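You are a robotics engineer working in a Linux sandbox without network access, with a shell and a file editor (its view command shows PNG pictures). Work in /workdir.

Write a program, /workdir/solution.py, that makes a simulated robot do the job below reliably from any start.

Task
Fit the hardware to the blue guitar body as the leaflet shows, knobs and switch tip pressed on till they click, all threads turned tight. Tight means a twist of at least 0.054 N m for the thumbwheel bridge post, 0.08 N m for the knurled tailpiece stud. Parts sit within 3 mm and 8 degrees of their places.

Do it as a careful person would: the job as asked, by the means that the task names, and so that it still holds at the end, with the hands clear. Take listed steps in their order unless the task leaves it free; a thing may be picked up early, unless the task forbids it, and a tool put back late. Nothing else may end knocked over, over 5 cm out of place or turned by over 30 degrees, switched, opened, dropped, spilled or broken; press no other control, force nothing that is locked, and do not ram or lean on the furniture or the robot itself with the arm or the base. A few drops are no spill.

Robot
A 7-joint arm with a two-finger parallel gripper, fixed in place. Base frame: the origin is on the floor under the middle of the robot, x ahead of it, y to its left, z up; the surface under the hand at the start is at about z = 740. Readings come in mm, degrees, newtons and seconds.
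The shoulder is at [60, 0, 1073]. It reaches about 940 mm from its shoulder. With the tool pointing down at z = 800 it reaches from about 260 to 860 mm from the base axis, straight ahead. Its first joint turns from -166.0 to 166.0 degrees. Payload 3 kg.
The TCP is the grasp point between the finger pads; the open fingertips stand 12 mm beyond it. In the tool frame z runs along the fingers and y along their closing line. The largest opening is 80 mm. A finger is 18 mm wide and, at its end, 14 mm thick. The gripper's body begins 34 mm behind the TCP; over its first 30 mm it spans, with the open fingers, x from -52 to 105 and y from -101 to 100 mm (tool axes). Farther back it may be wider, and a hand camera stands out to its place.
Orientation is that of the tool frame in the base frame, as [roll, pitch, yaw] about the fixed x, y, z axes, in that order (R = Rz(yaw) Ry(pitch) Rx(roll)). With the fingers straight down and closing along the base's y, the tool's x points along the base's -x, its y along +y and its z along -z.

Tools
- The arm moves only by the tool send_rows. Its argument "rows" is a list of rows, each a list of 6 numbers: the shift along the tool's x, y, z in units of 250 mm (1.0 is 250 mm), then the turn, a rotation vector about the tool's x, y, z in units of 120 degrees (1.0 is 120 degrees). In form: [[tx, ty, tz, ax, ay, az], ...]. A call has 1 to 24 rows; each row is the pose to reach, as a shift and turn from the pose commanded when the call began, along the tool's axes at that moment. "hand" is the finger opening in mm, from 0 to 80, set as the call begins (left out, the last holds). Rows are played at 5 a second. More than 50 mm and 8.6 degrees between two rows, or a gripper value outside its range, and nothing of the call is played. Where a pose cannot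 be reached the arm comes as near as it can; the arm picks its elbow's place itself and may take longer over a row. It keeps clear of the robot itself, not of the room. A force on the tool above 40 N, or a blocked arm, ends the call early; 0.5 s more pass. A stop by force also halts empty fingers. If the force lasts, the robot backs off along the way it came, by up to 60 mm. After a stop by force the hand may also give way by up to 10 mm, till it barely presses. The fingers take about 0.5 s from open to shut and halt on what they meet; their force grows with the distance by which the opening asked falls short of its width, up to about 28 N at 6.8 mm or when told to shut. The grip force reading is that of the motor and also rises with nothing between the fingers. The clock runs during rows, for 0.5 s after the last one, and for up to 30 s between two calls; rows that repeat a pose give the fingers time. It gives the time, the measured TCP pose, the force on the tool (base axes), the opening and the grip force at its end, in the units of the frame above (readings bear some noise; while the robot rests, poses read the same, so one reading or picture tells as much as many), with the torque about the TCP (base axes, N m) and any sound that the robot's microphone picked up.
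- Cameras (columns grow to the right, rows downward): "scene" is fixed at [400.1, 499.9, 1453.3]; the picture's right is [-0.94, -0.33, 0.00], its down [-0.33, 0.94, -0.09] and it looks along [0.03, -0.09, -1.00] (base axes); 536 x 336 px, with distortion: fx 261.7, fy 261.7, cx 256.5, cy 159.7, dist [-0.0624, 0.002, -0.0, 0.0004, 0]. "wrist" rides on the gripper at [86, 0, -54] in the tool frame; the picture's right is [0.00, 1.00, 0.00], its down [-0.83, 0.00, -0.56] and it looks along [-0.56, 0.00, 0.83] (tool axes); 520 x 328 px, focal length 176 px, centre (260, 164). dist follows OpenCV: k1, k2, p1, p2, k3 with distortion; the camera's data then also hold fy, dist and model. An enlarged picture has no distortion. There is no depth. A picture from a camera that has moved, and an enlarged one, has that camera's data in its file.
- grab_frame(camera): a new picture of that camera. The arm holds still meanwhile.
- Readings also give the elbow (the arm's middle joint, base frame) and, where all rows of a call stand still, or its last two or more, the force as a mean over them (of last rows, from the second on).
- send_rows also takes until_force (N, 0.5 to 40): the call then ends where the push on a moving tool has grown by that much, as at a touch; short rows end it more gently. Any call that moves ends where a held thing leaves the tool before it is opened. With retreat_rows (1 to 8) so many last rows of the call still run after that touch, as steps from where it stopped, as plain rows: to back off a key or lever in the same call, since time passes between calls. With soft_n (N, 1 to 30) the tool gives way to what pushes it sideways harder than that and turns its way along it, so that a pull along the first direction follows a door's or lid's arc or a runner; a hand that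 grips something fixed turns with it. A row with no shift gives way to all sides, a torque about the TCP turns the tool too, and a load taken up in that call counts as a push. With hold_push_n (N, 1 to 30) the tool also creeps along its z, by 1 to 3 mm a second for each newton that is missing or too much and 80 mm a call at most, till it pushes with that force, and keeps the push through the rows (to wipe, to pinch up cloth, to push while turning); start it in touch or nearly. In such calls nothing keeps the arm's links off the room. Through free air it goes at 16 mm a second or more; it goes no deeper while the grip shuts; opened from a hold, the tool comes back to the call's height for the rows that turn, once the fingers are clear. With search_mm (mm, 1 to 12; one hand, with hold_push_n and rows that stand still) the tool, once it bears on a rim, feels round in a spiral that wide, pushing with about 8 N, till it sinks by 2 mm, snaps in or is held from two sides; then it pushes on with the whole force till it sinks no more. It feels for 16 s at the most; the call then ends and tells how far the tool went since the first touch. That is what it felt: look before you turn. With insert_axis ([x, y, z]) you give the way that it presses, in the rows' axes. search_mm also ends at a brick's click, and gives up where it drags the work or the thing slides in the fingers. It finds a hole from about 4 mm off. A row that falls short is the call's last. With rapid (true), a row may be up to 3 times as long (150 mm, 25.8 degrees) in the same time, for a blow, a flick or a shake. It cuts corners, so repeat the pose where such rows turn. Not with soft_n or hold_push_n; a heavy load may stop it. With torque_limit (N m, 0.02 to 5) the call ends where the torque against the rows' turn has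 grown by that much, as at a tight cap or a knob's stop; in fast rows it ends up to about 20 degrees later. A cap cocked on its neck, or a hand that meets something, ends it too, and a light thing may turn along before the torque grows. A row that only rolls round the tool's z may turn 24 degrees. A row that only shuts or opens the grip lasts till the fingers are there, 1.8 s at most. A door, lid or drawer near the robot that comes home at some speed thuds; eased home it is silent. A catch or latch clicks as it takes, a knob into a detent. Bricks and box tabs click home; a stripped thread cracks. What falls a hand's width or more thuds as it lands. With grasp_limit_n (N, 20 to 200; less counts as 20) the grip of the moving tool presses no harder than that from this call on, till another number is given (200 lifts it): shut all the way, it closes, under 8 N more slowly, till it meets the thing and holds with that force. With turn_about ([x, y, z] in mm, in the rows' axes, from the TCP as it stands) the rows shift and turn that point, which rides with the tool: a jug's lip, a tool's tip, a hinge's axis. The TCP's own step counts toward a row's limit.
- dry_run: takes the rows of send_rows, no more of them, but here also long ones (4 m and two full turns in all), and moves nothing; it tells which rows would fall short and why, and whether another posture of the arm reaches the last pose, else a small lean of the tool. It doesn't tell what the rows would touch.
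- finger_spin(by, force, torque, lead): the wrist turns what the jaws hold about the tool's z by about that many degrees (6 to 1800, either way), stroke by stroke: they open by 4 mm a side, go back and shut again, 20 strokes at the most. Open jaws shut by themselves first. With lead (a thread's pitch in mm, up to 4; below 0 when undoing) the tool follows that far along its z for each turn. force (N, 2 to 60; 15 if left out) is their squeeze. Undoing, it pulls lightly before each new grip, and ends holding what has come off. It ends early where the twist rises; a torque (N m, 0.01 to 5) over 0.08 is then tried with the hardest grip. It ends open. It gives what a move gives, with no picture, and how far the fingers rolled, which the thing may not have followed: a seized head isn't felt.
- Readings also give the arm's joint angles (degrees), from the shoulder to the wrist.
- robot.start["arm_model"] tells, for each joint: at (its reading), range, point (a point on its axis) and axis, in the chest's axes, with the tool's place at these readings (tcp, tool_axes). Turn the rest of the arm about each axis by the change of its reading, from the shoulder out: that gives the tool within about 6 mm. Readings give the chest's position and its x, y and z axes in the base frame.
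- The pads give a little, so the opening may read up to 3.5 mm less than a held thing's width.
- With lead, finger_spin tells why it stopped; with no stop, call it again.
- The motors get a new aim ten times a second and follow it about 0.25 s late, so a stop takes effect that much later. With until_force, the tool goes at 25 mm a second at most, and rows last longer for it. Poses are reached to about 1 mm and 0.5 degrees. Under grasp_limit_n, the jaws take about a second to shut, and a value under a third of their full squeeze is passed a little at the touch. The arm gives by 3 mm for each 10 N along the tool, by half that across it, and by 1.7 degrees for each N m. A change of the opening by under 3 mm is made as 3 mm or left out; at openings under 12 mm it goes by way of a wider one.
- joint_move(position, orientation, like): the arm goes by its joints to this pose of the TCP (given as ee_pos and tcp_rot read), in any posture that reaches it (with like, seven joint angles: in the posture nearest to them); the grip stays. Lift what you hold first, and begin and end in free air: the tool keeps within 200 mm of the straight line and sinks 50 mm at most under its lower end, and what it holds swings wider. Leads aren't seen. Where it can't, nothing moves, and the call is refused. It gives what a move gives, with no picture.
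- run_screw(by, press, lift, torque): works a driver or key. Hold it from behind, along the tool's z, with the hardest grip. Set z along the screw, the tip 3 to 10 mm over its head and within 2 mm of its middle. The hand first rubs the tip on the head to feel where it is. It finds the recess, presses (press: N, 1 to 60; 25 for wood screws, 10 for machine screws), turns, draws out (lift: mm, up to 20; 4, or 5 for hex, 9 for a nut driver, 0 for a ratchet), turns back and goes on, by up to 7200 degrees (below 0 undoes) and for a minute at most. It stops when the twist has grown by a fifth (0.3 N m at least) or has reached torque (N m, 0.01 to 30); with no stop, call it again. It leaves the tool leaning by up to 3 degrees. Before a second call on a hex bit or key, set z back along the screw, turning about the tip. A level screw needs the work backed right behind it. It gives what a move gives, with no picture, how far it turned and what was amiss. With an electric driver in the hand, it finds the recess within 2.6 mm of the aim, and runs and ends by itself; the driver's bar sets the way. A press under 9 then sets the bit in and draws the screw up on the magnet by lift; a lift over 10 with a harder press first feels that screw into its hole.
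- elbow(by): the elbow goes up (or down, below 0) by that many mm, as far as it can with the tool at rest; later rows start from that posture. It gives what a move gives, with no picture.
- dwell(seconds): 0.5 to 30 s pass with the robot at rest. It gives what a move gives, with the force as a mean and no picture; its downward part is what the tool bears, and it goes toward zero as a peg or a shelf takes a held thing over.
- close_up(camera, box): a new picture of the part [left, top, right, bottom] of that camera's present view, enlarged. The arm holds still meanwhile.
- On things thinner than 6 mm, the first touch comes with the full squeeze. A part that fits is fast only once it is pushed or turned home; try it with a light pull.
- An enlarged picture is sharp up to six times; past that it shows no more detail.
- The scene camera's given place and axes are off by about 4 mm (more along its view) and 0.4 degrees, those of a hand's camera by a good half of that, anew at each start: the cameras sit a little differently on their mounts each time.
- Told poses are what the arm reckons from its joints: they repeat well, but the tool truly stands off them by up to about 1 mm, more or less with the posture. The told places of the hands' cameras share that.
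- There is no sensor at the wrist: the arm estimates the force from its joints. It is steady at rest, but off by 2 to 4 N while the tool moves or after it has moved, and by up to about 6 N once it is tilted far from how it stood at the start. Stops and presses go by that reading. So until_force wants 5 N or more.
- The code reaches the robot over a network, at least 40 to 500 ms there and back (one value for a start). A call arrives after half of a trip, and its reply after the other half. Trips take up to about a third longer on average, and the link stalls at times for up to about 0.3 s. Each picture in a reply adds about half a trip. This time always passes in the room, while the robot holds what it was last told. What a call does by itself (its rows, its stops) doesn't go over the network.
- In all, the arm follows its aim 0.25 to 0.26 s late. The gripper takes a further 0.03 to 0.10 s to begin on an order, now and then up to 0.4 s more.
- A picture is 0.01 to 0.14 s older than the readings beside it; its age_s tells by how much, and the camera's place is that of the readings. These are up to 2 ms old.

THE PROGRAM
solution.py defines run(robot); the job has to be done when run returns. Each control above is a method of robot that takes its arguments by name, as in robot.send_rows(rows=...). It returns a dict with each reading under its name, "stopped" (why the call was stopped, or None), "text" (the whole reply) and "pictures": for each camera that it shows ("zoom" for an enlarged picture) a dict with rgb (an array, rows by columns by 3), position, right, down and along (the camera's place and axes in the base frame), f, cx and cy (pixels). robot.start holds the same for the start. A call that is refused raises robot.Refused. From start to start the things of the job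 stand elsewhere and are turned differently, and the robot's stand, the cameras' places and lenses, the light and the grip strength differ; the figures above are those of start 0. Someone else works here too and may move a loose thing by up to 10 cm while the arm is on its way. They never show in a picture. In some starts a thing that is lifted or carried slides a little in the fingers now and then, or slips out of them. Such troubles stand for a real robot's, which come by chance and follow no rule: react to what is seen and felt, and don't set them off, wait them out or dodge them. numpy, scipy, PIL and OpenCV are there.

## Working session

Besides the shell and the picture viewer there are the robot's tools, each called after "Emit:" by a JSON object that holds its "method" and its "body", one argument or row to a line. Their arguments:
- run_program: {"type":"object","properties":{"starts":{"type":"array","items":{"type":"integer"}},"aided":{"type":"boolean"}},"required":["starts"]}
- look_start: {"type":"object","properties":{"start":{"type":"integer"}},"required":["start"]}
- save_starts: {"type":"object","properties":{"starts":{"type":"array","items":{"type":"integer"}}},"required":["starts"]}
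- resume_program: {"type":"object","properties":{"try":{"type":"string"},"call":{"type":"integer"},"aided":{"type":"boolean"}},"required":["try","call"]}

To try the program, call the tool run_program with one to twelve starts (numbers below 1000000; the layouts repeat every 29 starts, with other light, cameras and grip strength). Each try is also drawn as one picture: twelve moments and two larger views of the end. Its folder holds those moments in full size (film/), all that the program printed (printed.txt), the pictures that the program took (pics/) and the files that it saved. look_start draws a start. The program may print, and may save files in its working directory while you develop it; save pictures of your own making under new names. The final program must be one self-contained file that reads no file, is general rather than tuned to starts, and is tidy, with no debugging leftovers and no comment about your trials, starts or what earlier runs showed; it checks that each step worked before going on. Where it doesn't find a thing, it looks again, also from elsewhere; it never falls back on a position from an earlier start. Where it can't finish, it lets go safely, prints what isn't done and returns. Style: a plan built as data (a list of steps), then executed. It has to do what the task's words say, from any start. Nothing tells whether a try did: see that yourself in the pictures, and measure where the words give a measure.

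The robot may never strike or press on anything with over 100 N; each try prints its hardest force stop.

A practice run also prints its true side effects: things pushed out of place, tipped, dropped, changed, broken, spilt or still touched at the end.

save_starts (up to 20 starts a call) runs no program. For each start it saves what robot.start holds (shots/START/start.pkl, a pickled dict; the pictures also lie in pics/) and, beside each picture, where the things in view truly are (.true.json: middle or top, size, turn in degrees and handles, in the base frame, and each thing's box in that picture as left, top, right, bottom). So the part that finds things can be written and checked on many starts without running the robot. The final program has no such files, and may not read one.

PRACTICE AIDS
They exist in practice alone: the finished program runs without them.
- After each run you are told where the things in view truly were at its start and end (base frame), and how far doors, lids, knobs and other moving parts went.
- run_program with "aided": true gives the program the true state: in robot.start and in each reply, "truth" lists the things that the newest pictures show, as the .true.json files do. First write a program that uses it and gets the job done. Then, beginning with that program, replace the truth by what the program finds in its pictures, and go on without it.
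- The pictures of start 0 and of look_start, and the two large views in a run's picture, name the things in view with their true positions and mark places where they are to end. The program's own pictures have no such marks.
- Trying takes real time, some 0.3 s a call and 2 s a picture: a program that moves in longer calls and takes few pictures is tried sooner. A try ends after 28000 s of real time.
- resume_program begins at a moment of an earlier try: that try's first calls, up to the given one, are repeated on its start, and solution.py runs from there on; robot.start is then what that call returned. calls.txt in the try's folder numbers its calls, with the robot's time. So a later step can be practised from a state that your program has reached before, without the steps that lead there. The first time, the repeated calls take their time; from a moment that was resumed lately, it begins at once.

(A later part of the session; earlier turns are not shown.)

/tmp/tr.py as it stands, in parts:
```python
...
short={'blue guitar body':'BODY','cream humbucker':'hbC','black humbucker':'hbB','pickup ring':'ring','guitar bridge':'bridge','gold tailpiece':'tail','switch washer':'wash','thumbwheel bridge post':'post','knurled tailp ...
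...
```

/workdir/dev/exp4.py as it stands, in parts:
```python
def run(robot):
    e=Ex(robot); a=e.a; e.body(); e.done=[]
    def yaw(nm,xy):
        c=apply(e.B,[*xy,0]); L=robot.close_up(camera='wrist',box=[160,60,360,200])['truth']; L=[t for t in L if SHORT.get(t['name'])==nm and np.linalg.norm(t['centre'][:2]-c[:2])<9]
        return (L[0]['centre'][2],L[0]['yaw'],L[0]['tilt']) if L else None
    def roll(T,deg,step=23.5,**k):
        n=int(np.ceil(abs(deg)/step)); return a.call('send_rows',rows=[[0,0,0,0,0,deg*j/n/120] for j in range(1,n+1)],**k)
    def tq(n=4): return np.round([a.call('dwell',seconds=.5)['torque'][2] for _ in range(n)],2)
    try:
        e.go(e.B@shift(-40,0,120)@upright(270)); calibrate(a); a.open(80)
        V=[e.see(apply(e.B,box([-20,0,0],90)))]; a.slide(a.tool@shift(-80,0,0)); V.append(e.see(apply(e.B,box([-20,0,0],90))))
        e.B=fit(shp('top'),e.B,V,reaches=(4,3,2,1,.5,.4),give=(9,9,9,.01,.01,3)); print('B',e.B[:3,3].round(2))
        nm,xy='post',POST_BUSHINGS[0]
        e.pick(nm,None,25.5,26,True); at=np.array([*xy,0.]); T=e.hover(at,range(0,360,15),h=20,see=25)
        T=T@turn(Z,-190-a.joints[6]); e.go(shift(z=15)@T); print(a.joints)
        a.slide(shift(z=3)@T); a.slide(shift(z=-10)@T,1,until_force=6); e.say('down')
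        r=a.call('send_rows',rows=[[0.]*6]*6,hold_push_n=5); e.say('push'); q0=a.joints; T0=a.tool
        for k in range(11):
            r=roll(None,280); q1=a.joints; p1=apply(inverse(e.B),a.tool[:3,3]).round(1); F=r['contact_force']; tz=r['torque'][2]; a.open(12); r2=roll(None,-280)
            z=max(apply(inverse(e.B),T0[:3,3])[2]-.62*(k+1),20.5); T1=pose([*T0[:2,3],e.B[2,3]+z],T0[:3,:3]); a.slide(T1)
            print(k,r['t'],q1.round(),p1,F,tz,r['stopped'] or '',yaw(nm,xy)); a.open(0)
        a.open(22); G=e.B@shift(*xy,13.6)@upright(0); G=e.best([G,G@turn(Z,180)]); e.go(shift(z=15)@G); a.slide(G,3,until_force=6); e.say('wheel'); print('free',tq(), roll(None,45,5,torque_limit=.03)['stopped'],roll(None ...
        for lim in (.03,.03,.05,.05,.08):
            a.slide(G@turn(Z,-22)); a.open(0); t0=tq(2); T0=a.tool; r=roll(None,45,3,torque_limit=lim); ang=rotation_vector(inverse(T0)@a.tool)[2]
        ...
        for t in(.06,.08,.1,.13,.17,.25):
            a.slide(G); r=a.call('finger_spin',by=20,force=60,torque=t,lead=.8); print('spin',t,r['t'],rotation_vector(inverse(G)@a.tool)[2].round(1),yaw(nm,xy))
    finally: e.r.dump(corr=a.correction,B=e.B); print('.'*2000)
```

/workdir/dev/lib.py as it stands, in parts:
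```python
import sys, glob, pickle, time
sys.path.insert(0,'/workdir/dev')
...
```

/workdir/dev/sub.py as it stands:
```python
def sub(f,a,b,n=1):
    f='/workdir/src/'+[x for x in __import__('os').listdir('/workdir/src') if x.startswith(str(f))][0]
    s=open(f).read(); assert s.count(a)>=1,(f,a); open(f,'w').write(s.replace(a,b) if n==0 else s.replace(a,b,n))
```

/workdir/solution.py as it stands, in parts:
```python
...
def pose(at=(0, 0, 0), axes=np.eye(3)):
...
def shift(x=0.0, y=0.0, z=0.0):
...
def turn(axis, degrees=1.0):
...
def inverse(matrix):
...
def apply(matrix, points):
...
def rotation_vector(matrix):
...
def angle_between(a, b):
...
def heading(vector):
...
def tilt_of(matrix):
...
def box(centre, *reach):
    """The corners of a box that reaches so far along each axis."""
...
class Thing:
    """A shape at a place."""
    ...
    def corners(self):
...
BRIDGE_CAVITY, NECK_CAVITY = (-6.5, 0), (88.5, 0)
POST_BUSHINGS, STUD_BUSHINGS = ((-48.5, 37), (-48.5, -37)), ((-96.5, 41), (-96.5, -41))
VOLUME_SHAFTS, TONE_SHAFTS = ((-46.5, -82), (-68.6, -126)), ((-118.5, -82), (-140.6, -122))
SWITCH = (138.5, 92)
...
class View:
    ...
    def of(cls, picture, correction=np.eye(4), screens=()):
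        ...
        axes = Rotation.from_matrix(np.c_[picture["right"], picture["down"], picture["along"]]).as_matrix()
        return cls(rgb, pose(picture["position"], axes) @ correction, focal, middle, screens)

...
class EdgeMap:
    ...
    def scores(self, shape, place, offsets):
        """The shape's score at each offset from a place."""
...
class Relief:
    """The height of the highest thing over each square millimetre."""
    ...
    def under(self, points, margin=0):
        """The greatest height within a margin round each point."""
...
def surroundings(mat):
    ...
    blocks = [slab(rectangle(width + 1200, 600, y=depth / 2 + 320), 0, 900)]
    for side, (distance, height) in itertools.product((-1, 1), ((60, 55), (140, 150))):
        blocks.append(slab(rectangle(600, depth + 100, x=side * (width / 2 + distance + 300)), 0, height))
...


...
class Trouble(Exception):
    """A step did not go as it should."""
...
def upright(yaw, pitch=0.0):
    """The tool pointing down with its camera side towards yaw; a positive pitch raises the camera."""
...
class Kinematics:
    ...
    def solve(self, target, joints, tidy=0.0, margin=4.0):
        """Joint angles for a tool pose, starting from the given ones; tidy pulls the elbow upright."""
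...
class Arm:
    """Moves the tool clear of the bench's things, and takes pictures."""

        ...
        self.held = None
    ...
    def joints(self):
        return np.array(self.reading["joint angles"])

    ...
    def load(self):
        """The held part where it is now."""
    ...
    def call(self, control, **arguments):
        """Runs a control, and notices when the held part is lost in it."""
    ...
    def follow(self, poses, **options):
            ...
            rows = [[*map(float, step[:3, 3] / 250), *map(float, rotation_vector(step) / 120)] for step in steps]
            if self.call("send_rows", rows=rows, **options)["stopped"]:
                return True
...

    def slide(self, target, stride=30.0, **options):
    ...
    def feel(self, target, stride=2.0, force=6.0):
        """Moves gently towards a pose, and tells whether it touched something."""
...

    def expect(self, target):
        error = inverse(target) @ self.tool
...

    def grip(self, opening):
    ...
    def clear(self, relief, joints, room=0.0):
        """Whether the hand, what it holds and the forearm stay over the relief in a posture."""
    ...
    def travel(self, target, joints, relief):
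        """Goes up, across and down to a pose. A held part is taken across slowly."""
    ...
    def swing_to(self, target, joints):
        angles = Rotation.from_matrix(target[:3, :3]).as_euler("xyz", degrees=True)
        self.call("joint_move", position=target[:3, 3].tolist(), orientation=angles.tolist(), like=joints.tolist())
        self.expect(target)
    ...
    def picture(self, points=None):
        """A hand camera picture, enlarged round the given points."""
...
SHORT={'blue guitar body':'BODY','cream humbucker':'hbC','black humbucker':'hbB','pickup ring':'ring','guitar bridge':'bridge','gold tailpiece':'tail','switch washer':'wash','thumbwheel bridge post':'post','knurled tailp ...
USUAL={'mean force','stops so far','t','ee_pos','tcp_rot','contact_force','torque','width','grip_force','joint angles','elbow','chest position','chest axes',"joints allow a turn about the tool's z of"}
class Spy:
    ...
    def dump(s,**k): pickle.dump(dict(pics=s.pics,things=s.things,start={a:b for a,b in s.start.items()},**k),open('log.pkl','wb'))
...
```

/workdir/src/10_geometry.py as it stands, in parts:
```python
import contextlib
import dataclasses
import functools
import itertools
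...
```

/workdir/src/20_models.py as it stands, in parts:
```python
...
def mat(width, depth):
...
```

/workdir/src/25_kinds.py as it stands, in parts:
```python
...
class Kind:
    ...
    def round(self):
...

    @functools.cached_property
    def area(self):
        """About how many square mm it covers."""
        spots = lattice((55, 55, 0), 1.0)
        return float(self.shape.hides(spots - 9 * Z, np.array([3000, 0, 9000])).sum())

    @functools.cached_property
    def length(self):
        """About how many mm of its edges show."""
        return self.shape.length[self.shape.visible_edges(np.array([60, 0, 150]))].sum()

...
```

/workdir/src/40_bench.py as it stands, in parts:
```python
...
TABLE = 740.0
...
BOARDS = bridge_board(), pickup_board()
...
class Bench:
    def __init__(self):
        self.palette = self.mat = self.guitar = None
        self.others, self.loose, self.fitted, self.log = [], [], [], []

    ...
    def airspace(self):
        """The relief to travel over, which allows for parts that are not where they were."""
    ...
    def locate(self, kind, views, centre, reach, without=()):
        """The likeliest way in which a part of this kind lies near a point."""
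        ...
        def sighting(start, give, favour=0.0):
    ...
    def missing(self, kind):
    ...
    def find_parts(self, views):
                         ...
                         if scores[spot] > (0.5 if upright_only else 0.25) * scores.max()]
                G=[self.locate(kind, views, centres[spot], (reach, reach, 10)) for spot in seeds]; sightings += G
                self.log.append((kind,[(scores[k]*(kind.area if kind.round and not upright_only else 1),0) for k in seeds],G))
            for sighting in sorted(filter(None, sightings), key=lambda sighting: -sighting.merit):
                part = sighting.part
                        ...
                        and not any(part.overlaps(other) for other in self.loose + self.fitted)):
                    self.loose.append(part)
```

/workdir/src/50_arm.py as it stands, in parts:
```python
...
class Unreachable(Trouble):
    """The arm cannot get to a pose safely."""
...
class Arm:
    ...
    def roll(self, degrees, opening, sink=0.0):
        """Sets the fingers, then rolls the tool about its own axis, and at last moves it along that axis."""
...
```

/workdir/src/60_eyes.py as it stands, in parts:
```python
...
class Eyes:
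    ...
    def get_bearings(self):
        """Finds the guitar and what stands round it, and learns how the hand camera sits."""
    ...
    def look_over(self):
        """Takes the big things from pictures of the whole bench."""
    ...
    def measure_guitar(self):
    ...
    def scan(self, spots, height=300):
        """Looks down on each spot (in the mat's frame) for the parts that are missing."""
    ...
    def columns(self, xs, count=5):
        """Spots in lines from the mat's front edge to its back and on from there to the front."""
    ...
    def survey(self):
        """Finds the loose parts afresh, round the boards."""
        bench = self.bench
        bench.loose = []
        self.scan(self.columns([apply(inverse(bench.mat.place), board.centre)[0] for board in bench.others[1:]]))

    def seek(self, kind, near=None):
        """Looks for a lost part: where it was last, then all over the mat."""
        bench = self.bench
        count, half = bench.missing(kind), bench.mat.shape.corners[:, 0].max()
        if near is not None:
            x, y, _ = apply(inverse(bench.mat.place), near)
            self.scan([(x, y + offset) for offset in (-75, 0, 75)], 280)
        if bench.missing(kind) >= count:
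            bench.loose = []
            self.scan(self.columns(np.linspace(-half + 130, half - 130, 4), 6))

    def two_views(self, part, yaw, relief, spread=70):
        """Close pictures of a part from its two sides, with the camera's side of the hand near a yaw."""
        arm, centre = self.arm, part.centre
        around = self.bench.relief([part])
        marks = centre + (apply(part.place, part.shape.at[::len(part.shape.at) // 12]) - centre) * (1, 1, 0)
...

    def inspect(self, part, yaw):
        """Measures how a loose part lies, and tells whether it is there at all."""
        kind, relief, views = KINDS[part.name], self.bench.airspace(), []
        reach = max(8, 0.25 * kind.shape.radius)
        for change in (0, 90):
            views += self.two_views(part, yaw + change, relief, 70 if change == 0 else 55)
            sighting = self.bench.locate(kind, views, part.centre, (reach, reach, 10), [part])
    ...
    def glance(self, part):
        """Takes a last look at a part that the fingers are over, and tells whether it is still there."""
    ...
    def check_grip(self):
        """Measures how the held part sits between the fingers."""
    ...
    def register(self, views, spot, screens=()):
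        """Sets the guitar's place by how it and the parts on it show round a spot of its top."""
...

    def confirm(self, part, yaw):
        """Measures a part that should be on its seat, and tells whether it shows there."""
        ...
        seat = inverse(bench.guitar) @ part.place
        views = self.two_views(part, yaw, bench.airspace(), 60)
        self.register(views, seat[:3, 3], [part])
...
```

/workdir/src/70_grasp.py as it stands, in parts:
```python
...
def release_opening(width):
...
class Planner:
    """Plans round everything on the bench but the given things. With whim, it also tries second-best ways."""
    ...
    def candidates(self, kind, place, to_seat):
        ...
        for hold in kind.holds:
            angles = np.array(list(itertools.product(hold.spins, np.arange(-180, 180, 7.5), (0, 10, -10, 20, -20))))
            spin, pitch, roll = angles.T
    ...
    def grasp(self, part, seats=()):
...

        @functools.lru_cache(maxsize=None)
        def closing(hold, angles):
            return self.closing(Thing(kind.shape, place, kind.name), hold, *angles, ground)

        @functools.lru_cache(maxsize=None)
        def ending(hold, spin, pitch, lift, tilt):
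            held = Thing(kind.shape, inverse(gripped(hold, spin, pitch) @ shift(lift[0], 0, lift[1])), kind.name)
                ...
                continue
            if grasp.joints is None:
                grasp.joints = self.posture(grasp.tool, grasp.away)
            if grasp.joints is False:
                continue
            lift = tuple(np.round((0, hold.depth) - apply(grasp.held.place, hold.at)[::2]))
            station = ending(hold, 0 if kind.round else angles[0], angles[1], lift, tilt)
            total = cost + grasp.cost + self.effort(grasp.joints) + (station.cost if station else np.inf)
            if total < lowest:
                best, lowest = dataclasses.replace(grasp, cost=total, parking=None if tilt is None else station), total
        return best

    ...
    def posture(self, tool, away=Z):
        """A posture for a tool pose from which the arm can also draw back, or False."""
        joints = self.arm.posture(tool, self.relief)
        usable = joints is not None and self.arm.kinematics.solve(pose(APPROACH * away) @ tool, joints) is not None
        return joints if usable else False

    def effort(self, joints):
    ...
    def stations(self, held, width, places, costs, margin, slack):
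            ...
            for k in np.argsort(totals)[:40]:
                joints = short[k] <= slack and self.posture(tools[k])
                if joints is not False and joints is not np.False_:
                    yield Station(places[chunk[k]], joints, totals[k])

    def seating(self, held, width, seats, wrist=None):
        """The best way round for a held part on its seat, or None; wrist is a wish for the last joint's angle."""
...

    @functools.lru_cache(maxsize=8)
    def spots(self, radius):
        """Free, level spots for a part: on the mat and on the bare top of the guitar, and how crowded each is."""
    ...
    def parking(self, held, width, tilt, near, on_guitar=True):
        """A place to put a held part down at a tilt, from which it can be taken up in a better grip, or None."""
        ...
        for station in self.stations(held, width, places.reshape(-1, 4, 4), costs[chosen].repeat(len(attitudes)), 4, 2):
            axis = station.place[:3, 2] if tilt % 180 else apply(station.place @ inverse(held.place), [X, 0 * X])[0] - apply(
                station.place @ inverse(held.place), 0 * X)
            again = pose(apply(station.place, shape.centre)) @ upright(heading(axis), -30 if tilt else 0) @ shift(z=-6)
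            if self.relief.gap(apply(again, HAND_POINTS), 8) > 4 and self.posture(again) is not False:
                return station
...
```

View /tmp/o.png

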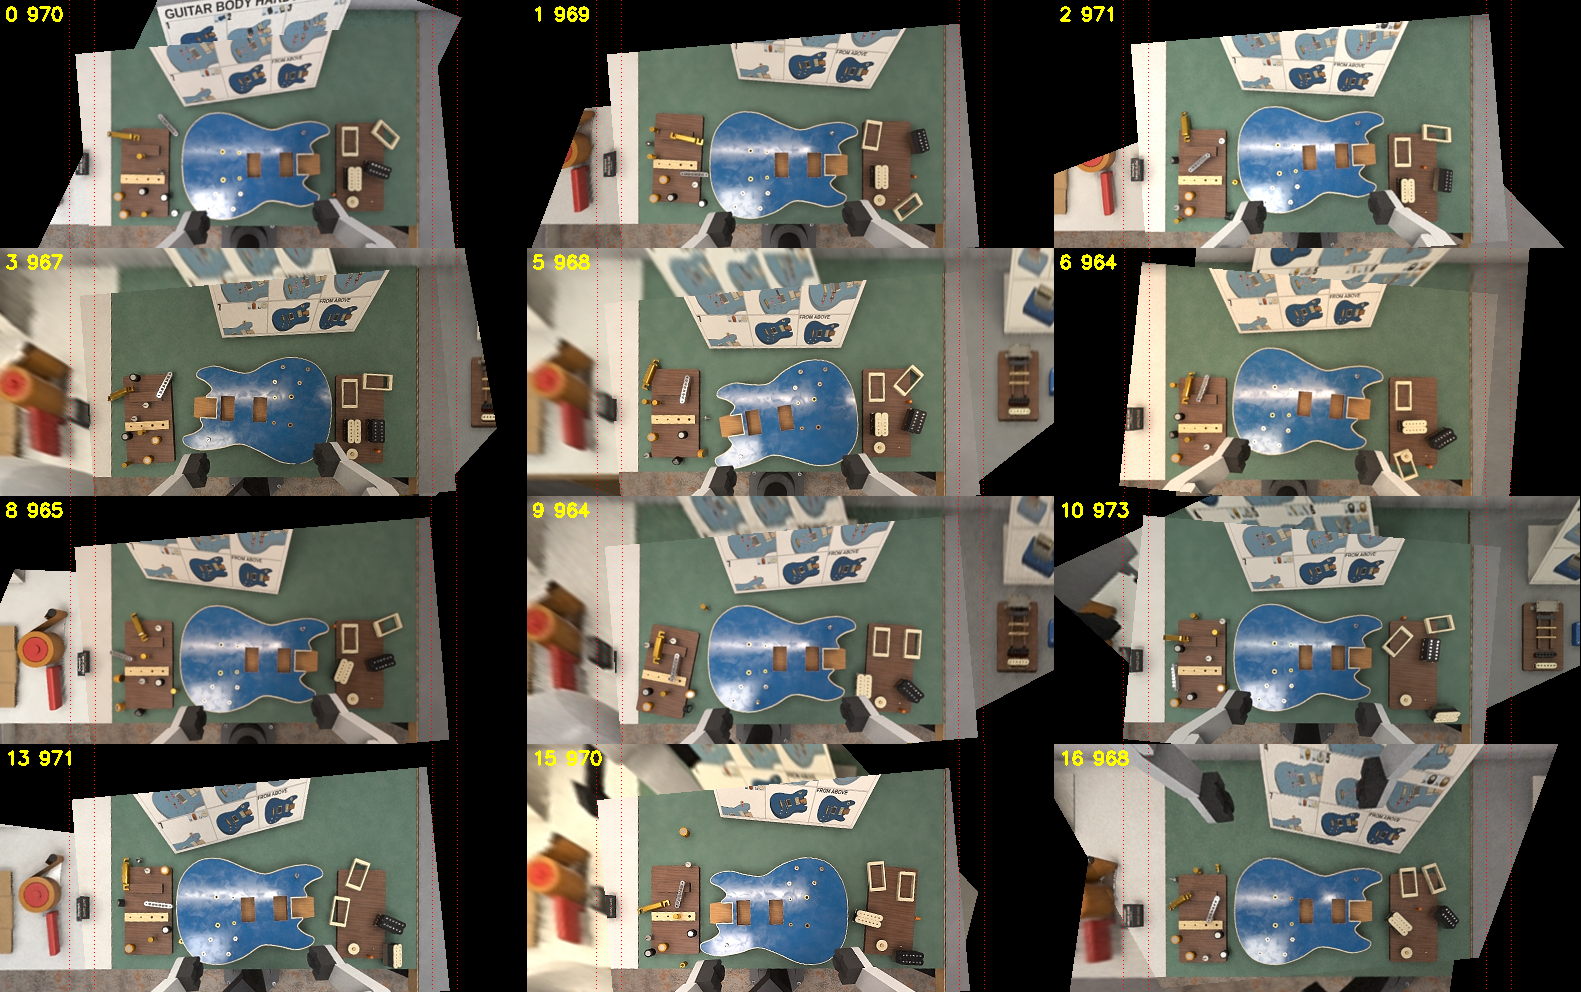

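```bash
cd /workdir && export OMP_NUM_THREADS=1 && python - <<'E'
exec(open('dev/sub.py').read())
sub(40,'((60, 55), (140, 150))','((60, 30), (140, 150))')
sub(70,'(0, 10, -10, 20, -20)','(0, 10, -10, 20, -20, 30, -30)')
sub(70,'''                joints = short[k] <= slack and self.posture(tools[k])
                if joints is not False and joints is not np.False_:
''','''                joints = self.posture(tools[k]) if short[k] <= slack else None
                if joints is not None:
''')
sub(70,'''        """A posture for a tool pose from which the arm can also draw back, or False."""''','''        """A posture for a tool pose from which the arm can also draw back, or None."""''')
sub(70,"return joints if usable else False","return joints if usable else None")
sub(70,'''            if grasp.joints is None:
                grasp.joints = self.posture(grasp.tool, grasp.away)
            if grasp.joints is False:
                continue
''','''            joints = posture(grasp)
            if joints is None:
                continue
''')
sub(70,'''self.effort(grasp.joints) + (station.cost if station else np.inf)
            if total < lowest:
                best, lowest = dataclasses.replace(grasp, cost=total, parking=None if tilt is None else station), total
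''','''self.effort(joints) + (station.cost if station else np.inf)
            if total < lowest:
                best, lowest = grasp, total
                best.joints, best.parking = joints, None if tilt is None else station
''')
sub(70,'''        @functools.lru_cache(maxsize=None)
        def closing(hold, angles):
            return self.closing(Thing(kind.shape, place, kind.name), hold, *angles, ground)

        @functools.lru_cache(maxsize=None)
        def ending(''','''        @functools.cache
        def closing(hold, angles):
            return self.closing(Thing(kind.shape, place, kind.name), hold, *angles, ground)

        @functools.cache
        def posture(grasp):
            return self.posture(grasp.tool, grasp.away)

        @functools.cache
        def ending(''')
sub(70,'''            axis = station.place[:3, 2] if tilt % 180 else apply(station.place @ inverse(held.place), [X, 0 * X])[0] - apply(
                station.place @ inverse(held.place), 0 * X)
''','''            axis = station.place[:3, 2] if tilt % 180 else station.place[:3, :3] @ held.place[0, :3]
''')
sub(70,"self.posture(again) is not False","self.posture(again) is not None")
sub(70,'''    @functools.lru_cache(maxsize=8)
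    def spots''','''    @functools.lru_cache(maxsize=1)
    def spots''')
sub(10,'import dataclasses\n','')
sub(50,'@functools.lru_cache(maxsize=None)\ndef finger_points','@functools.cache\ndef finger_points')
sub(60,'''    def two_views(self, part, yaw, relief, spread=70):
        """Close pictures of a part from its two sides, with the camera's side of the hand near a yaw."""
        arm, centre = self.arm, part.centre
''','''    def two_views(self, part, turned=0, spread=70):
        """Close pictures of a part from its two sides, with the hand turned by about an angle from how it stands."""
        arm, centre, relief = self.arm, part.centre, self.bench.airspace()
        yaw = heading(arm.tool[:3, 1]) + 90 + turned + heading(centre) - heading(arm.tool[:3, 3])
''')
sub(60,'''    def inspect(self, part, yaw):''','''    def inspect(self, part):''')
sub(60,'''        kind, relief, views = KINDS[part.name], self.bench.airspace(), []''','''        kind, views = KINDS[part.name], []''')
sub(60,'''        for change in (0, 90):
            views += self.two_views(part, yaw + change, relief, 70 if change == 0 else 55)''','''        for turned, spread in ((0, 70), (90, 55)):
            views += self.two_views(part, turned, spread)''')
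sub(60,'''    def confirm(self, part, yaw):''','''    def confirm(self, part, turned):''')
sub(60,'''self.two_views(part, yaw, bench.airspace(), 60)''','''self.two_views(part, turned, 60)''')
sub(40,'''        self.others, self.loose, self.fitted, self.log = [], [], [], []''','''        self.others, self.loose, self.fitted = [], [], []''')
sub(40,'''                G=[self.locate(kind, views, centres[spot], (reach, reach, 10)) for spot in seeds]; sightings += G
                self.log.append((kind,[(scores[k]*(kind.area if kind.round and not upright_only else 1),0) for k in seeds],G))
''','''                sightings += [self.locate(kind, views, centres[spot], (reach, reach, 10)) for spot in seeds]
''')
sub(40,'''                    self.loose.append(part)''','''                    self.loose.append(part)
                    note("found", part.name, part.centre.round(), round(tilt_of(part.place)), round(sighting.merit, 2))''')
E
cat > src/80_hands.py <<'E'


# ---------------------------------------------------------------------------
# Taking parts up and putting them down.
# ---------------------------------------------------------------------------

class Hands:
    def __init__(self, robot):
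        self.arm, self.bench = Arm(robot), Bench()
        self.eyes = Eyes(self.arm, self.bench)
        self.held_width, self.whim = 0.0, 0.0
        self.tried, self.last_seen = collections.Counter(), {}

    def planner(self, *without):
        return Planner(self.arm, self.bench, without, self.whim)

    def find(self, kind, near):
        """Picks out a loose part of a kind, and measures how it lies. One that stands at the given point comes first."""
        bench = self.bench
        for _ in range(4):
            if bench.missing(kind) > 0 and (kind.name in self.last_seen or not self.loose(kind)):
                self.eyes.seek(kind, self.last_seen.pop(kind.name, None))
            if not self.loose(kind):
                break
            part = min(self.loose(kind), key=lambda part: (
                np.linalg.norm((part.centre - near)[:2]) > 10, self.tried[part] // 3, tilt_of(part.place)))
            self.tried[part] += 1
            if self.eyes.inspect(part):
                return part
            self.lose(part)
        raise Trouble(f"no {kind.name} can be found")

    def loose(self, kind):
        return [part for part in self.bench.loose if part.name == kind.name]

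    def lose(self, part):
        print(f"The {part.name} is not where it was.")
        self.bench.loose = [other for other in self.bench.loose if other is not part]
        self.last_seen[part.name] = part.centre

    def lying_on(self, part):
        """A loose part that would be lifted along with this one, or None."""
        points = apply(part.place, part.shape.at)
        for other in self.neighbours(part, 0):
            if (Relief([other], TABLE).under(points) > points[:, 2] + 3).mean() > 0.02 and other.centre[2] > part.centre[2]:
                return other
        return None

    def neighbours(self, part, apart):
        """The loose parts that may come within a distance of this one, the nearest first."""
        def distance(other):
            return np.linalg.norm(other.centre - part.centre) - other.shape.radius - part.shape.radius
        return sorted((other for other in self.bench.loose if other is not part and distance(other) < apart), key=distance)

    def make_room(self, part, seats):
        """Puts one of a part's neighbours elsewhere: one that lies on it, or one that is in the hand's way."""
        over, near = self.lying_on(part), self.neighbours(part, 100)
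        for other in [over] if over else sorted(near, key=lambda other: self.planner(part, other).grasp(part, seats) is None):
            if not self.eyes.inspect(other):
                return self.lose(other)
            grasp = None if self.lying_on(other) else self.planner(other).grasp(other)
            if grasp:
                self.pick(other, grasp)
                return self.park(grasp.parking)
        raise Trouble(f"there is no way to grip the {part.name}")

    def pick(self, part, grasp):
        arm, planned = self.arm, part.place
        note("pick", part.name, round(tilt_of(part.place)), "w", grasp.width, grasp.opening, "cost", round(grasp.cost, 1), "tool", grasp.tool[2, :3].round(2), "held", grasp.held.place[:3, 2].round(2), grasp.held.place[:3, 3].round(1), "park", grasp.parking and round(tilt_of(grasp.parking.place)))
        arm.travel(pose(APPROACH * grasp.away) @ grasp.tool, grasp.joints, self.bench.airspace())
        arm.grip(grasp.opening)
        if not self.eyes.glance(part):
            raise Trouble(f"the {part.name} does not show under the fingers")
        tool = part.place @ inverse(planned) @ grasp.tool
        arm.slide(pose(32 * grasp.away) @ tool, 15)
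        for force in (6, 8):
            if not arm.feel(pose(-2 * grasp.grounded * grasp.away) @ tool, 2.5, force) or arm.off(tool) < 2.5:
                break
        else:
            raise Trouble(f"the fingers met something on their way to the {part.name}")
        offset = (inverse(arm.tool) @ tool)[:3, 3] * (1, 0, 1)
        self.close_on(part, pose(offset) @ grasp.held.place, grasp.width)
        if arm.feel(shift(z=30) @ arm.tool, 4, 14):
            self.release()
            raise Trouble(f"the {part.name} is stuck")

    def close_on(self, part, place, width):
        """Shuts the fingers on a part that is at a place in the tool's frame."""
        self.arm.grip(0)
        if not max(width - 4, 1) < self.arm.width < width + 2.5:
            raise Trouble(f"the fingers did not get a proper hold of the {part.name}")
        self.bench.loose.remove(part)
        self.arm.held, self.held_width = Thing(part.shape, place, part.name), width

    def park(self, station):
        """Puts the held part down."""
        arm = self.arm
        arm.travel(shift(z=25) @ station.place @ inverse(arm.held.place), station.joints, self.bench.airspace())
        self.eyes.check_grip()
        tool = station.place @ inverse(arm.held.place)
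        arm.slide(shift(z=8) @ tool, 10)
        arm.feel(shift(z=-5) @ tool, 1.5)
        self.release()

    def let_go(self):
        """Opens the fingers, and gives the part that they held."""
        part, self.arm.held = self.arm.load, None
        self.bench.loose.append(part)
        self.arm.grip(release_opening(self.held_width))
        return part

    def release(self):
        part = self.let_go()
        self.rise()
        return part

    def rise(self, height=40):
        return self.arm.feel(shift(z=height) @ self.arm.tool, 5, 12)

    def come_clear(self):
        """Gets the hand empty and up, from wherever a step was broken off."""
        arm = self.arm
        if not arm.held:
            arm.grip(arm.width + 6)
        stuck = arm.tool[2, 3] < TABLE + 130 and self.rise()
        if arm.held and not stuck:
            rests = sorted(KINDS[arm.held.name].rests, key=lambda tilt: abs(tilt - tilt_of(arm.load.place)))
            planner = self.planner()
            for tilt in (sign * rest for rest in rests for sign in (1, -1)):
                station = planner.parking(arm.held, self.held_width, tilt, arm.tool[:3, 3])
                if station:
                    return self.park(station)
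            arm.feel(shift(z=TABLE - arm.tool[2, 3]) @ arm.tool, 3)
        if arm.held:
            self.release()
E
cat > src/85_fitting.py <<'E'


# ---------------------------------------------------------------------------
# Fitting parts to the guitar.
# ---------------------------------------------------------------------------

@dataclass
class Thread:
    """A part's thread, and how the fingers turn it. Heights are the TCP's over the guitar's top."""

    pitch: float
    tight: float
    running: Hold
    lowest: float
    knurl: float
    knurl_height: float


@dataclass(eq=False)
class Step:
    """A part's way to its seat. The heights are those of its underside as it meets the seat and when it is home."""

    part: str
    seat: tuple
    method: str
    meets: float
    home: float
    thread: Thread = None
    around: str = None


STROKE, STROKE_START = 280, -190


class Fitter(Hands):
    def __init__(self, robot):
        super().__init__(robot)
        self.done = {}

    def carry_out(self, step):
        """Fits one part, and checks that it sits as it should."""
        self.arm.clicked = False
        part = self.fetch(step)
        part = getattr(self, step.method)(step, part)
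        if not self.verify(step, part):
            raise Trouble(f"the {step.part} does not sit as it should")

    def seats(self, step, height):
        """The part's places at a height over its seat, for all the ways round in which it fits (guitar's frame)."""
        place = shift(*step.seat, height)
        for part in self.bench.fitted:
            if part.name == step.around:
                inner = inverse(self.bench.guitar) @ part.place
                place = shift(*inner[:2, 3], height) @ turn(Z, heading(inner[:3, 0]))
        return np.array([place @ turn(Z, yaw) for yaw in KINDS[step.part].yaws])

    def loose_seats(self, step):
        """The places at which the grip that brought a part has to be able to let go of it (base frame)."""
        return self.bench.guitar @ self.seats(step, step.meets - 3.5 if step.thread else step.home)

    def error(self, step, part):
        """How far a part is beside its seat, over it, and turned from it."""
        place, seats = inverse(self.bench.guitar) @ part.place, self.seats(step, step.home)
        angle = tilt_of(place) if KINDS[step.part].round else min(
            np.linalg.norm(rotation_vector(inverse(seat) @ place)) for seat in seats)
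        return np.linalg.norm(place[:2, 3] - step.seat), place[2, 3] - step.home, angle

    def sits(self, step, part):
        beside, over, angle = self.error(step, part)
        return beside < 2.5 and abs(over) < 2.2 and angle < 6

    def verify(self, step, part):
        """Looks at a part on its seat, from a second side if need be, and counts it as fitted if it sits well."""
        place = inverse(self.bench.guitar) @ part.place
        seat = max(self.seats(step, step.home), key=lambda seat: seat[:3, 0] @ place[:3, 0])
        for turned in (0, 90):
            part.place = self.bench.guitar @ seat
            if self.eyes.confirm(part, turned) and self.sits(step, part):
                self.bench.loose.remove(part)
                self.bench.fitted.append(part)
                self.done[step] = part
                return True
        return False

    def fetch(self, step):
        """Takes a part in a grip that suits its seat. Gives it instead if it already stands on that seat."""
        kind = KINDS[step.part]
        for _ in range(8):
            part, seats = self.find(kind, apply(self.bench.guitar, (*step.seat, 0))), self.loose_seats(step)
            beside, _, angle = self.error(step, part)
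            if beside < 2.5 and angle < 10 and step.method in ("screw", "press") or self.sits(step, part):
                return part
            grasp = None if self.lying_on(part) else self.planner(part).grasp(part, seats)
            if grasp is None:
                self.make_room(part, seats)
                continue
            self.pick(part, grasp)
            if grasp.parking is None:
                return None
            self.park(grasp.parking)
        raise Trouble(f"the {step.part} could not be got into a good grip")

    def over(self, seat, height):
        """The tool pose that has the held part at a height over a seat."""
        return self.bench.guitar @ shift(z=height - seat[2, 3]) @ seat @ inverse(self.arm.held.place)

    @property
    def height(self):
        return (inverse(self.bench.guitar) @ self.arm.load.place)[2, 3]

    def present(self, step):
        """Holds the part over its seat, measures the two, and gives the seat turned as the part will sit."""
        arm, bench = self.arm, self.bench
        station = self.planner().seating(arm.held, self.held_width, self.loose_seats(step), STROKE_START if step.thread else None)
        if station is None:
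            raise Trouble(f"the hand has no room at the seat of the {step.part}")
        seat, relief, views = inverse(bench.guitar) @ station.place, bench.airspace(), []
        reach = np.ptp(arm.held.shape.corners, axis=0)[:2] / 2 + 28
        marks, high = apply(bench.guitar, box((*step.seat, 8), *reach, 8)), self.over(seat, max(40, step.meets + 25))
        for offset in ((0, 60, 0), (0, 60, 30), (60, 0, 10), (-60, 0, 10), (0, 0, 60)):
            aside = pose(apply(turn(Z, heading(high[:3, 1])), np.multiply(offset, (1, -1, 1)))) @ high
            joints = arm.kinematics.solve(aside, station.joints)
            if joints is not None and arm.clear(relief, joints, 5):
                arm.travel(aside, joints, relief)
                views.append(arm.picture(marks))
                arm.slide(high, 20)
                break
        else:
            arm.travel(high, station.joints, relief)
        arm.slide(self.over(seat, step.meets + 14), 15)
        self.eyes.check_grip()
        self.eyes.register([*views, arm.picture(marks)], seat[:3, 3])
        return seat

    def lower(self, seat, meets, depth, forces=(6, 9)):
        """Lowers the held part onto a seat till it bears."""
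        self.arm.slide(self.over(seat, meets + 4), 6)
        for force in forces:
            if not self.arm.feel(self.over(seat, depth - 2), 1.5, force) or self.height < depth + 1.5:
                break
        note("lowered", (inverse(self.bench.guitar @ seat) @ self.arm.load.place)[:2, 3].round(1), round(self.height, 1))

    def feel_round(self):
        """Lets the held part search for its hole."""
        down = [float(value) for value in -self.arm.tool[2, :3]]
        self.arm.call("send_rows", rows=[[0.0] * 6] * 4, hold_push_n=9, search_mm=3.5, insert_axis=down)
        note("searched", round(self.height, 1))

    def lay(self, step, part):
        """Lays a part into or over its seat."""
        if part:
            return part
        for attempt in range(3):
            seat = self.present(step)
            self.lower(seat, step.meets, step.home)
            if attempt and self.height > step.home + 4:
                self.feel_round()
            if self.height < step.home + 4:
                return self.release()
            self.rise(30)
        raise Trouble(f"the {step.part} does not go onto its seat")

    def hook(self, step, part):
        """Sets a part down behind its studs, takes it up just a little, and slides it onto them."""
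        if part:
            return part
        arm = self.arm
        for lift in (2.5, 2.0, 3.1):
            seat = self.present(step)
            behind = shift(-20, 0, -seat[2, 3]) @ seat
            arm.slide(self.over(behind, step.meets + 10), 10)
            self.lower(behind, 2, 0)
            part = self.let_go()
            x, y, _ = (inverse(self.bench.guitar) @ part.place)[:3, 3]
            self.close_on(part, inverse(arm.tool) @ self.bench.guitar @ shift(x, y), self.held_width)
            arm.slide(self.over(behind, lift), 3)
            target = self.over(shift(0.5) @ seat, lift)
            for force in (6, 8):
                if not arm.feel(target, 1.5, force) or arm.off(target) < 2:
                    return self.release()
            note("hook short", arm.off(target))
            arm.slide(self.over(behind, lift), 4)
            self.rise(30)
        raise Trouble(f"the {step.part} does not slide onto its studs")

    def press(self, step, part):
        """Puts a part on its shaft and presses it on till it clicks."""
        arm = self.arm
        for _ in range(3 * (part is None)):
            seat = self.present(step)
            self.lower(seat, step.meets, step.home, (6, 11))
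            if self.height > step.meets - 3:
                self.feel_round()
            if self.height < step.meets - 3:
                if not arm.clicked:
                    arm.feel(shift(z=step.home - self.height - 9) @ arm.tool, 1, 22)
                note("pressed", round(self.height, 1), arm.clicked)
                part = self.release()
                break
            self.rise(30)
        if part is None:
            raise Trouble(f"the {step.part} does not go onto its shaft")
        if not arm.clicked:
            self.press_from_above(step, part)
        return part

    def press_from_above(self, step, part):
        arm, top = self.arm, part.shape.corners[:, 2].max() + 12
        self.come_over(step, step.meets + top + 5, 0)
        for force in (24, 32):
            if not arm.clicked:
                arm.feel(shift(z=self.bench.guitar[2, 3] + step.home + top - 14 - arm.tool[2, 3]) @ arm.tool, 1.2, force)
                note("top pressed", round(arm.tool[2, 3] - self.bench.guitar[2, 3] - top, 1), arm.clicked)
                self.rise(8)
        self.rise()

    def come_over(self, step, height, opening, yaws=range(0, 360, 15), wrist=None):
        """Brings the empty, upright tool to a height over a seat, and gives its pose in the guitar's frame."""
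        arm, relief, options = self.arm, self.bench.airspace(), []
        for yaw in yaws:
            tool = shift(*step.seat, height) @ upright(yaw)
            joints = arm.posture(self.bench.guitar @ tool, relief)
            if joints is not None:
                options.append((abs(joints[6] - (arm.joints[6] if wrist is None else wrist)), tool, joints))
        if not options:
            raise Unreachable(f"the arm cannot get over the {step.part}")
        _, tool, joints = min(options, key=lambda option: option[0])
        arm.travel(self.bench.guitar @ tool, joints, relief)
        arm.grip(opening)
        return tool

    def take_standing(self, step, part):
        """Grips a threaded part from above where it stands in its bushing."""
        arm, hold, bench = self.arm, step.thread.running, self.bench
        bottom = np.clip(self.error(step, part)[1] + step.home, step.home, step.meets)
        height = max(bottom + hold.at[2] + hold.depth, step.thread.lowest)
        tool = self.come_over(step, height + 30, hold.width + 14, wrist=STROKE_START)
        if arm.feel(bench.guitar @ shift(z=-30) @ tool, 2.5, 7):
            raise Trouble(f"the fingers met something on their way to the {step.part}")
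        self.close_on(part, inverse(arm.tool) @ bench.guitar @ shift(*step.seat, bottom), hold.width)

    def screw(self, step, part):
        """Starts a threaded part in its bushing, runs it down and turns it tight."""
        for attempt in range(4):
            if part is None:
                self.lower(self.present(step), step.meets, step.meets - 4.5, (6, 7))
                if attempt:
                    self.feel_round()
                if angle_between(self.arm.tool[:3, 2], -Z) > 4 or abs(self.arm.joints[6] - STROKE_START) > 25:
                    part = self.release()
            if part:
                self.take_standing(step, part)
            if self.thread_takes():
                break
            part = None
            self.rise(30)
        else:
            raise Trouble(f"the thread of the {step.part} does not take")
        part, self.arm.held = self.arm.load, None
        self.bench.loose.append(part)
        strokes = (self.error(step, part)[1] + 0.7) / (step.thread.pitch * STROKE / 360)
        for _ in range(4):
            self.run_down(step, int(strokes) + 1)
            if self.tighten(step):
                return part
            part.place, strokes = self.bench.guitar @ shift(*step.seat, step.home), 1
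            self.take_standing(step, part)
            self.arm.held = None
            self.bench.loose.append(part)
            self.arm.roll(STROKE, 0)
        raise Trouble(f"the {step.part} does not come tight")

    def thread_takes(self):
        """Turns the held part under a light push, and tries it with a light pull."""
        arm = self.arm
        arm.call("send_rows", rows=[[0.0] * 6] * 6, hold_push_n=4.5)
        arm.roll(STROKE, 0)
        before = arm.tool[2, 3]
        arm.call("send_rows", rows=[[0.0, 0.0, -step / 250, 0.0, 0.0, 0.0] for step in (2.0, 4.0)])
        rise = arm.tool[2, 3] - before
        note("pull", round(rise, 1), arm.reading["contact_force"])
        arm.call("send_rows", rows=[[0.0, 0.0, 3.0 / 250, 0.0, 0.0, 0.0]])
        return rise < 1.3

    def run_down(self, step, strokes):
        """Spins a started part down, from the end of a stroke."""
        arm, thread = self.arm, step.thread
        opening = max(thread.running.width + 8, 12)
        for _ in range(strokes):
            room = arm.tool[2, 3] - self.bench.guitar[2, 3] - thread.lowest
            arm.roll(-STROKE, opening, np.clip(room, 0, thread.pitch * STROKE / 360))
            arm.roll(STROKE, 0)
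            note("stroke", apply(inverse(self.bench.guitar), arm.tool[:3, 3]).round(1), arm.reading["contact_force"], arm.width)
        arm.grip(opening)
        self.rise(25)

    def tighten(self, step):
        """Turns a part by its knurl till the fingers slip, and tells whether the twist has reached its measure."""
        arm, thread = self.arm, step.thread
        opening = thread.knurl + 6
        tool = self.come_over(step, thread.knurl_height + 25, opening, (0, 180), -45)
        arm.feel(self.bench.guitar @ shift(z=-25) @ tool @ turn(Z, -20), 2.5, 7)
        for _ in range(2):
            arm.roll(40, 0)
            if abs(arm.width - thread.knurl) > 3:
                raise Trouble(f"the fingers missed the {step.part}")
            arm.roll(-40, opening)
        arm.roll(10, opening)
        stopped = arm.call("finger_spin", by=20, force=60, torque=1.15 * thread.tight, lead=thread.pitch)["stopped"]
        note("twist", stopped, arm.reading.get("fingers rolled"))
        arm.slide(self.bench.guitar @ shift(z=-25) @ tool @ turn(Z, -20), 5, hand=opening)
        arm.roll(40, 0)
        arm.grip(opening)
        self.rise(30)
        return "twist" in str(stopped)
E
cat > src/90_plan.py <<'E'


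# ---------------------------------------------------------------------------
# The plan, in the leaflet's order.
# ---------------------------------------------------------------------------

STUD_THREAD = Thread(pitch=1.25, tight=0.08, running=STUD_HOLDS[0], lowest=15.5, knurl=14.8, knurl_height=15.5)
POST_THREAD = Thread(pitch=0.8, tight=0.054, running=POST_HOLDS[0], lowest=20.5, knurl=16.7, knurl_height=13.8)

PLAN = [
    Step("black humbucker", BRIDGE_CAVITY, "lay", meets=0, home=-18),
    Step("cream humbucker", NECK_CAVITY, "lay", meets=0, home=-18),
    Step("ring", BRIDGE_CAVITY, "lay", meets=9.5, home=0, around="black humbucker"),
    Step("ring", NECK_CAVITY, "lay", meets=9.5, home=0, around="cream humbucker"),
    *[Step("stud", seat, "screw", meets=0, home=-8.7, thread=STUD_THREAD) for seat in STUD_BUSHINGS],
    *[Step("post", seat, "screw", meets=0, home=-7, thread=POST_THREAD) for seat in POST_BUSHINGS],
    Step("bridge", (-48.5, 0), "lay", meets=17, home=5),
    Step("tailpiece", (-95.5, 0), "hook", meets=15, home=1.6),
    *[Step("gold knob", seat, "press", meets=12, home=1.7) for seat in VOLUME_SHAFTS],
    *[Step("black knob", seat, "press", meets=12, home=1.7) for seat in TONE_SHAFTS],
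    Step("washer", SWITCH, "lay", meets=18, home=0),
    Step("tip", SWITCH, "press", meets=18, home=9.5),
]
ATTEMPTS = 7


def recover(fitter, trouble, attempt):
    """Frees the hand after a mishap and, if mishaps go on, looks at everything afresh."""
    for _ in range(3):
        print(f"Trouble: {trouble}.")
        if isinstance(trouble, Dropped):
            fitter.lose(trouble.part)
        try:
            fitter.come_clear()
            if attempt in (2, 4):
                fitter.eyes.start_afresh()
            return
        except Trouble as further:
            trouble = further


def achieve(fitter, step):
    for attempt in range(ATTEMPTS):
        fitter.whim = 0.7 * attempt
        try:
            fitter.carry_out(step)
            return True
        except Trouble as trouble:
            recover(fitter, trouble, attempt)
    return False


def run(robot):
    fitter = Fitter(robot)
    try:
        fitter.eyes.get_bearings()
        fitter.eyes.survey()
        all(achieve(fitter, step) for step in PLAN)
        fitter.rise(80)
    except Trouble as trouble:
        print(f"Trouble: {trouble}.")
    undone = [step.part for step in PLAN if step not in fitter.done]
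    print(f"Not done: {', '.join(undone)}." if undone else "All the hardware is fitted.")
E
python - <<'E'
exec(open('/workdir/dev/sub.py').read())
sub(10,'import contextlib\n','import collections\nimport contextlib\n')
sub(50,'''    def expect(self, target):''','''    def off(self, target):
        return np.linalg.norm((self.tool - target)[:3, 3])

    def expect(self, target):''')
sub(60,'''        self.scan(self.columns([apply(inverse(bench.mat.place), board.centre)[0] for board in bench.others[1:]]))
''','''        self.scan(self.columns([apply(inverse(bench.mat.place), board.centre)[0] for board in bench.others[1:]]))
        if any(bench.missing(kind) > 0 for kind in KINDS.values()):
            self.sweep()

    def sweep(self):
        """Finds the loose parts afresh, all over the mat."""
        half = self.bench.mat.shape.corners[:, 0].max()
        self.bench.loose = []
        self.scan(self.columns(np.linspace(-half + 130, half - 130, 4), 6))

    def start_afresh(self):
        self.arm.grip(80)
        self.look_over()
        self.measure_guitar()
        self.survey()
''')
sub(60,'''        count, half = bench.missing(kind), bench.mat.shape.corners[:, 0].max()
''','''        count = bench.missing(kind)
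        self.arm.grip(80)
''')
sub(60,'''            bench.loose = []
            self.scan(self.columns(np.linspace(-half + 130, half - 130, 4), 6))

    def two''','''            self.sweep()

    def two''')
E
cat > dev/devrun.py <<'E'


# ---- dev only ----
import pickle, time, traceback
_S={}
def _fmt(a):
    if isinstance(a,(tuple,list)): return '('+' '.join(map(_fmt,a))+')'
    if isinstance(a,np.ndarray): return '['+' '.join('%g'%v for v in a.ravel())+']'
    return '%g'%a if isinstance(a,(float,np.floating)) else str(a)
def note(*a):
    s=_S.get('spy')
    if s: s.f.write('#%d p%d t%.0f '%(s.n,len(s.pics),s.last['t'])+' '.join(map(_fmt,a))+'\n'); s.f.flush()
_print=print
def print(*a): note('PRINT',*a); _print(*a)
class Spy:
    def __init__(s,robot):
        s._r=robot; s.start=robot.start; s.Refused=robot.Refused; s.pics=[]; s.last=robot.start; s.n=0; s.f=open('notes.txt','w'); s.c=open('mycalls.txt','w'); s.states=[]; s.cpu=time.process_time()
    def __getattr__(s,k):
        f=getattr(s._r,k)
        def g(**a):
            cpu=time.process_time()-s.cpu
            r=f(**a); s.n+=1; s.cpu=time.process_time()
            if 'ee_pos' in r: s.last=r
            q=s.last; b={x:(len(y) if x=='rows' else y) for x,y in a.items() if x not in('position','orientation','like','box','camera')}
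            s.c.write(f"#{s.n} t{q['t']:.1f} cpu{cpu:.1f} {k} {b} {q['ee_pos']} {q['tcp_rot']} F{q['contact_force']} w{q['width']} q{[round(v) for v in q['joint angles']]} {r.get('heard') or ''} {(r.get('stopped') or '')[:110]}\n"); s.c.flush()
            if r.get('heard'): note('heard',r['heard'])
            for p in r.get('pictures',{}).values():
                q=dict(p); q['jpg']=cv2.imencode('.jpg',q.pop('rgb')[...,::-1],[1,97])[1]
                s.pics.append((s.n,q,{k:s.last[k] for k in('ee_pos','tcp_rot','width','joint angles')},_state()))
            return r
        return g
def _state():
    F=_S.get('F')
    if not F or F.bench.mat is None: return None
    b=F.bench; th=lambda L:[(t.name,t.place.copy()) for t in L]
    return dict(mat=(b.mat.place,np.ptp(b.mat.shape.corners,axis=0)[:2]),guitar=b.guitar,others=[(t.name,t.place.copy(),BOARDS.index(t.shape) if t.name=='board' else -1) for t in b.others],loose=th(b.loose),fitted=th(b.fitted),held=F.arm.held and (F.arm.held.name,F.arm.held.place),corr=F.arm.correction,done=[PLAN.index(k) for k in F.done])
_init,_carry,_run=Fitter.__init__,Fitter.carry_out,run
def _init2(self,robot): _init(self,robot); _S['F']=self
def _carry2(self,step):
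    note('STEP',PLAN.index(step),step.part); _S['spy'].states.append((_S['spy'].n,PLAN.index(step),_state()))
    try: _carry(self,step)
    except Trouble as e: note('at',' < '.join(f'{f.name}' for f in traceback.extract_tb(e.__traceback__)[::-1][:5])); raise
Fitter.__init__,Fitter.carry_out=_init2,_carry2
def run(robot):
    s=_S['spy']=Spy(robot)
    try: _run(s)
    except Exception: note('CRASH',traceback.format_exc()); _print(traceback.format_exc()[-500:])
    finally:
        note('END cpu',round(time.process_time())); pickle.dump(dict(pics=s.pics,states=s.states,start={a:b for a,b in s.start.items() if a!='pictures'}),open('log.pkl','wb'))
E
cat > dev/build.sh <<'E'
cd /workdir; cat src/*.py dev/devrun.py $1 > solution.py; python -c "import solution" && python -m pyflakes solution.py 2>/dev/null; wc -l solution.py
E
sh dev/build.sh; sed -i 's/^import sys, glob, pickle, time/import sys, glob, pickle, time\ndef note(*a): pass/' dev/lib.py; (timeout 570 python dev/t_grasp.py 0 1 8 > /tmp/a.txt 2>&1 & timeout 570 python dev/t_grasp.py 10 15 > /tmp/b.txt 2>&1; wait); cat /tmp/a.txt /tmp/b.txt | cut -c1-200
```

```text
2339 solution.py
start 0 16
  bridge    |T0 r755 c3.1 w14/23 p-0 s-10 phi0 0.4s
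  total 5 s
start 1 16
  ring      |T12 r576 c4.0 w49/63 p0 s2 phi0 G 1.3s
  post      |T120 r808 c0.4 w17/31 p-0 s-0 phi-120 1.7s ->z45 |T120 r683 c0.3 w17/31 p37 s-0 phi-82 9.1s ->z45 |T49 r683 c0.0 w4/18 p34 s-0 phi-15 0.4s
  total 18 s
start 8 16
  gold kno  |T84 r704 c0.4 w25/39 p2 s-0 phi-82 4.2s ->z44 |T90 r639 c0.0 w25/39 p45 s-0 phi-45 1.7s ->z44 |T0 r617 c0.0 w25/39 p0 s0 phi0 0.4s
  total 11 s
start 10 16
  total 5 s
start 15 16
  stud      |T180 r442 c0.4 w15/29 p-0 s0 phi-180 10.9s ->z44 |T180 r600 c3.0 w15/29 p67 s0 phi-112 16.2s ->z44 |T90 r600 c0.5 w15/29 p-30 s0 phi60 0.7s ->z44 |T0 r600 c0.0 w15/29 p0 s0 phi0 0.4s
  total 34 s
```

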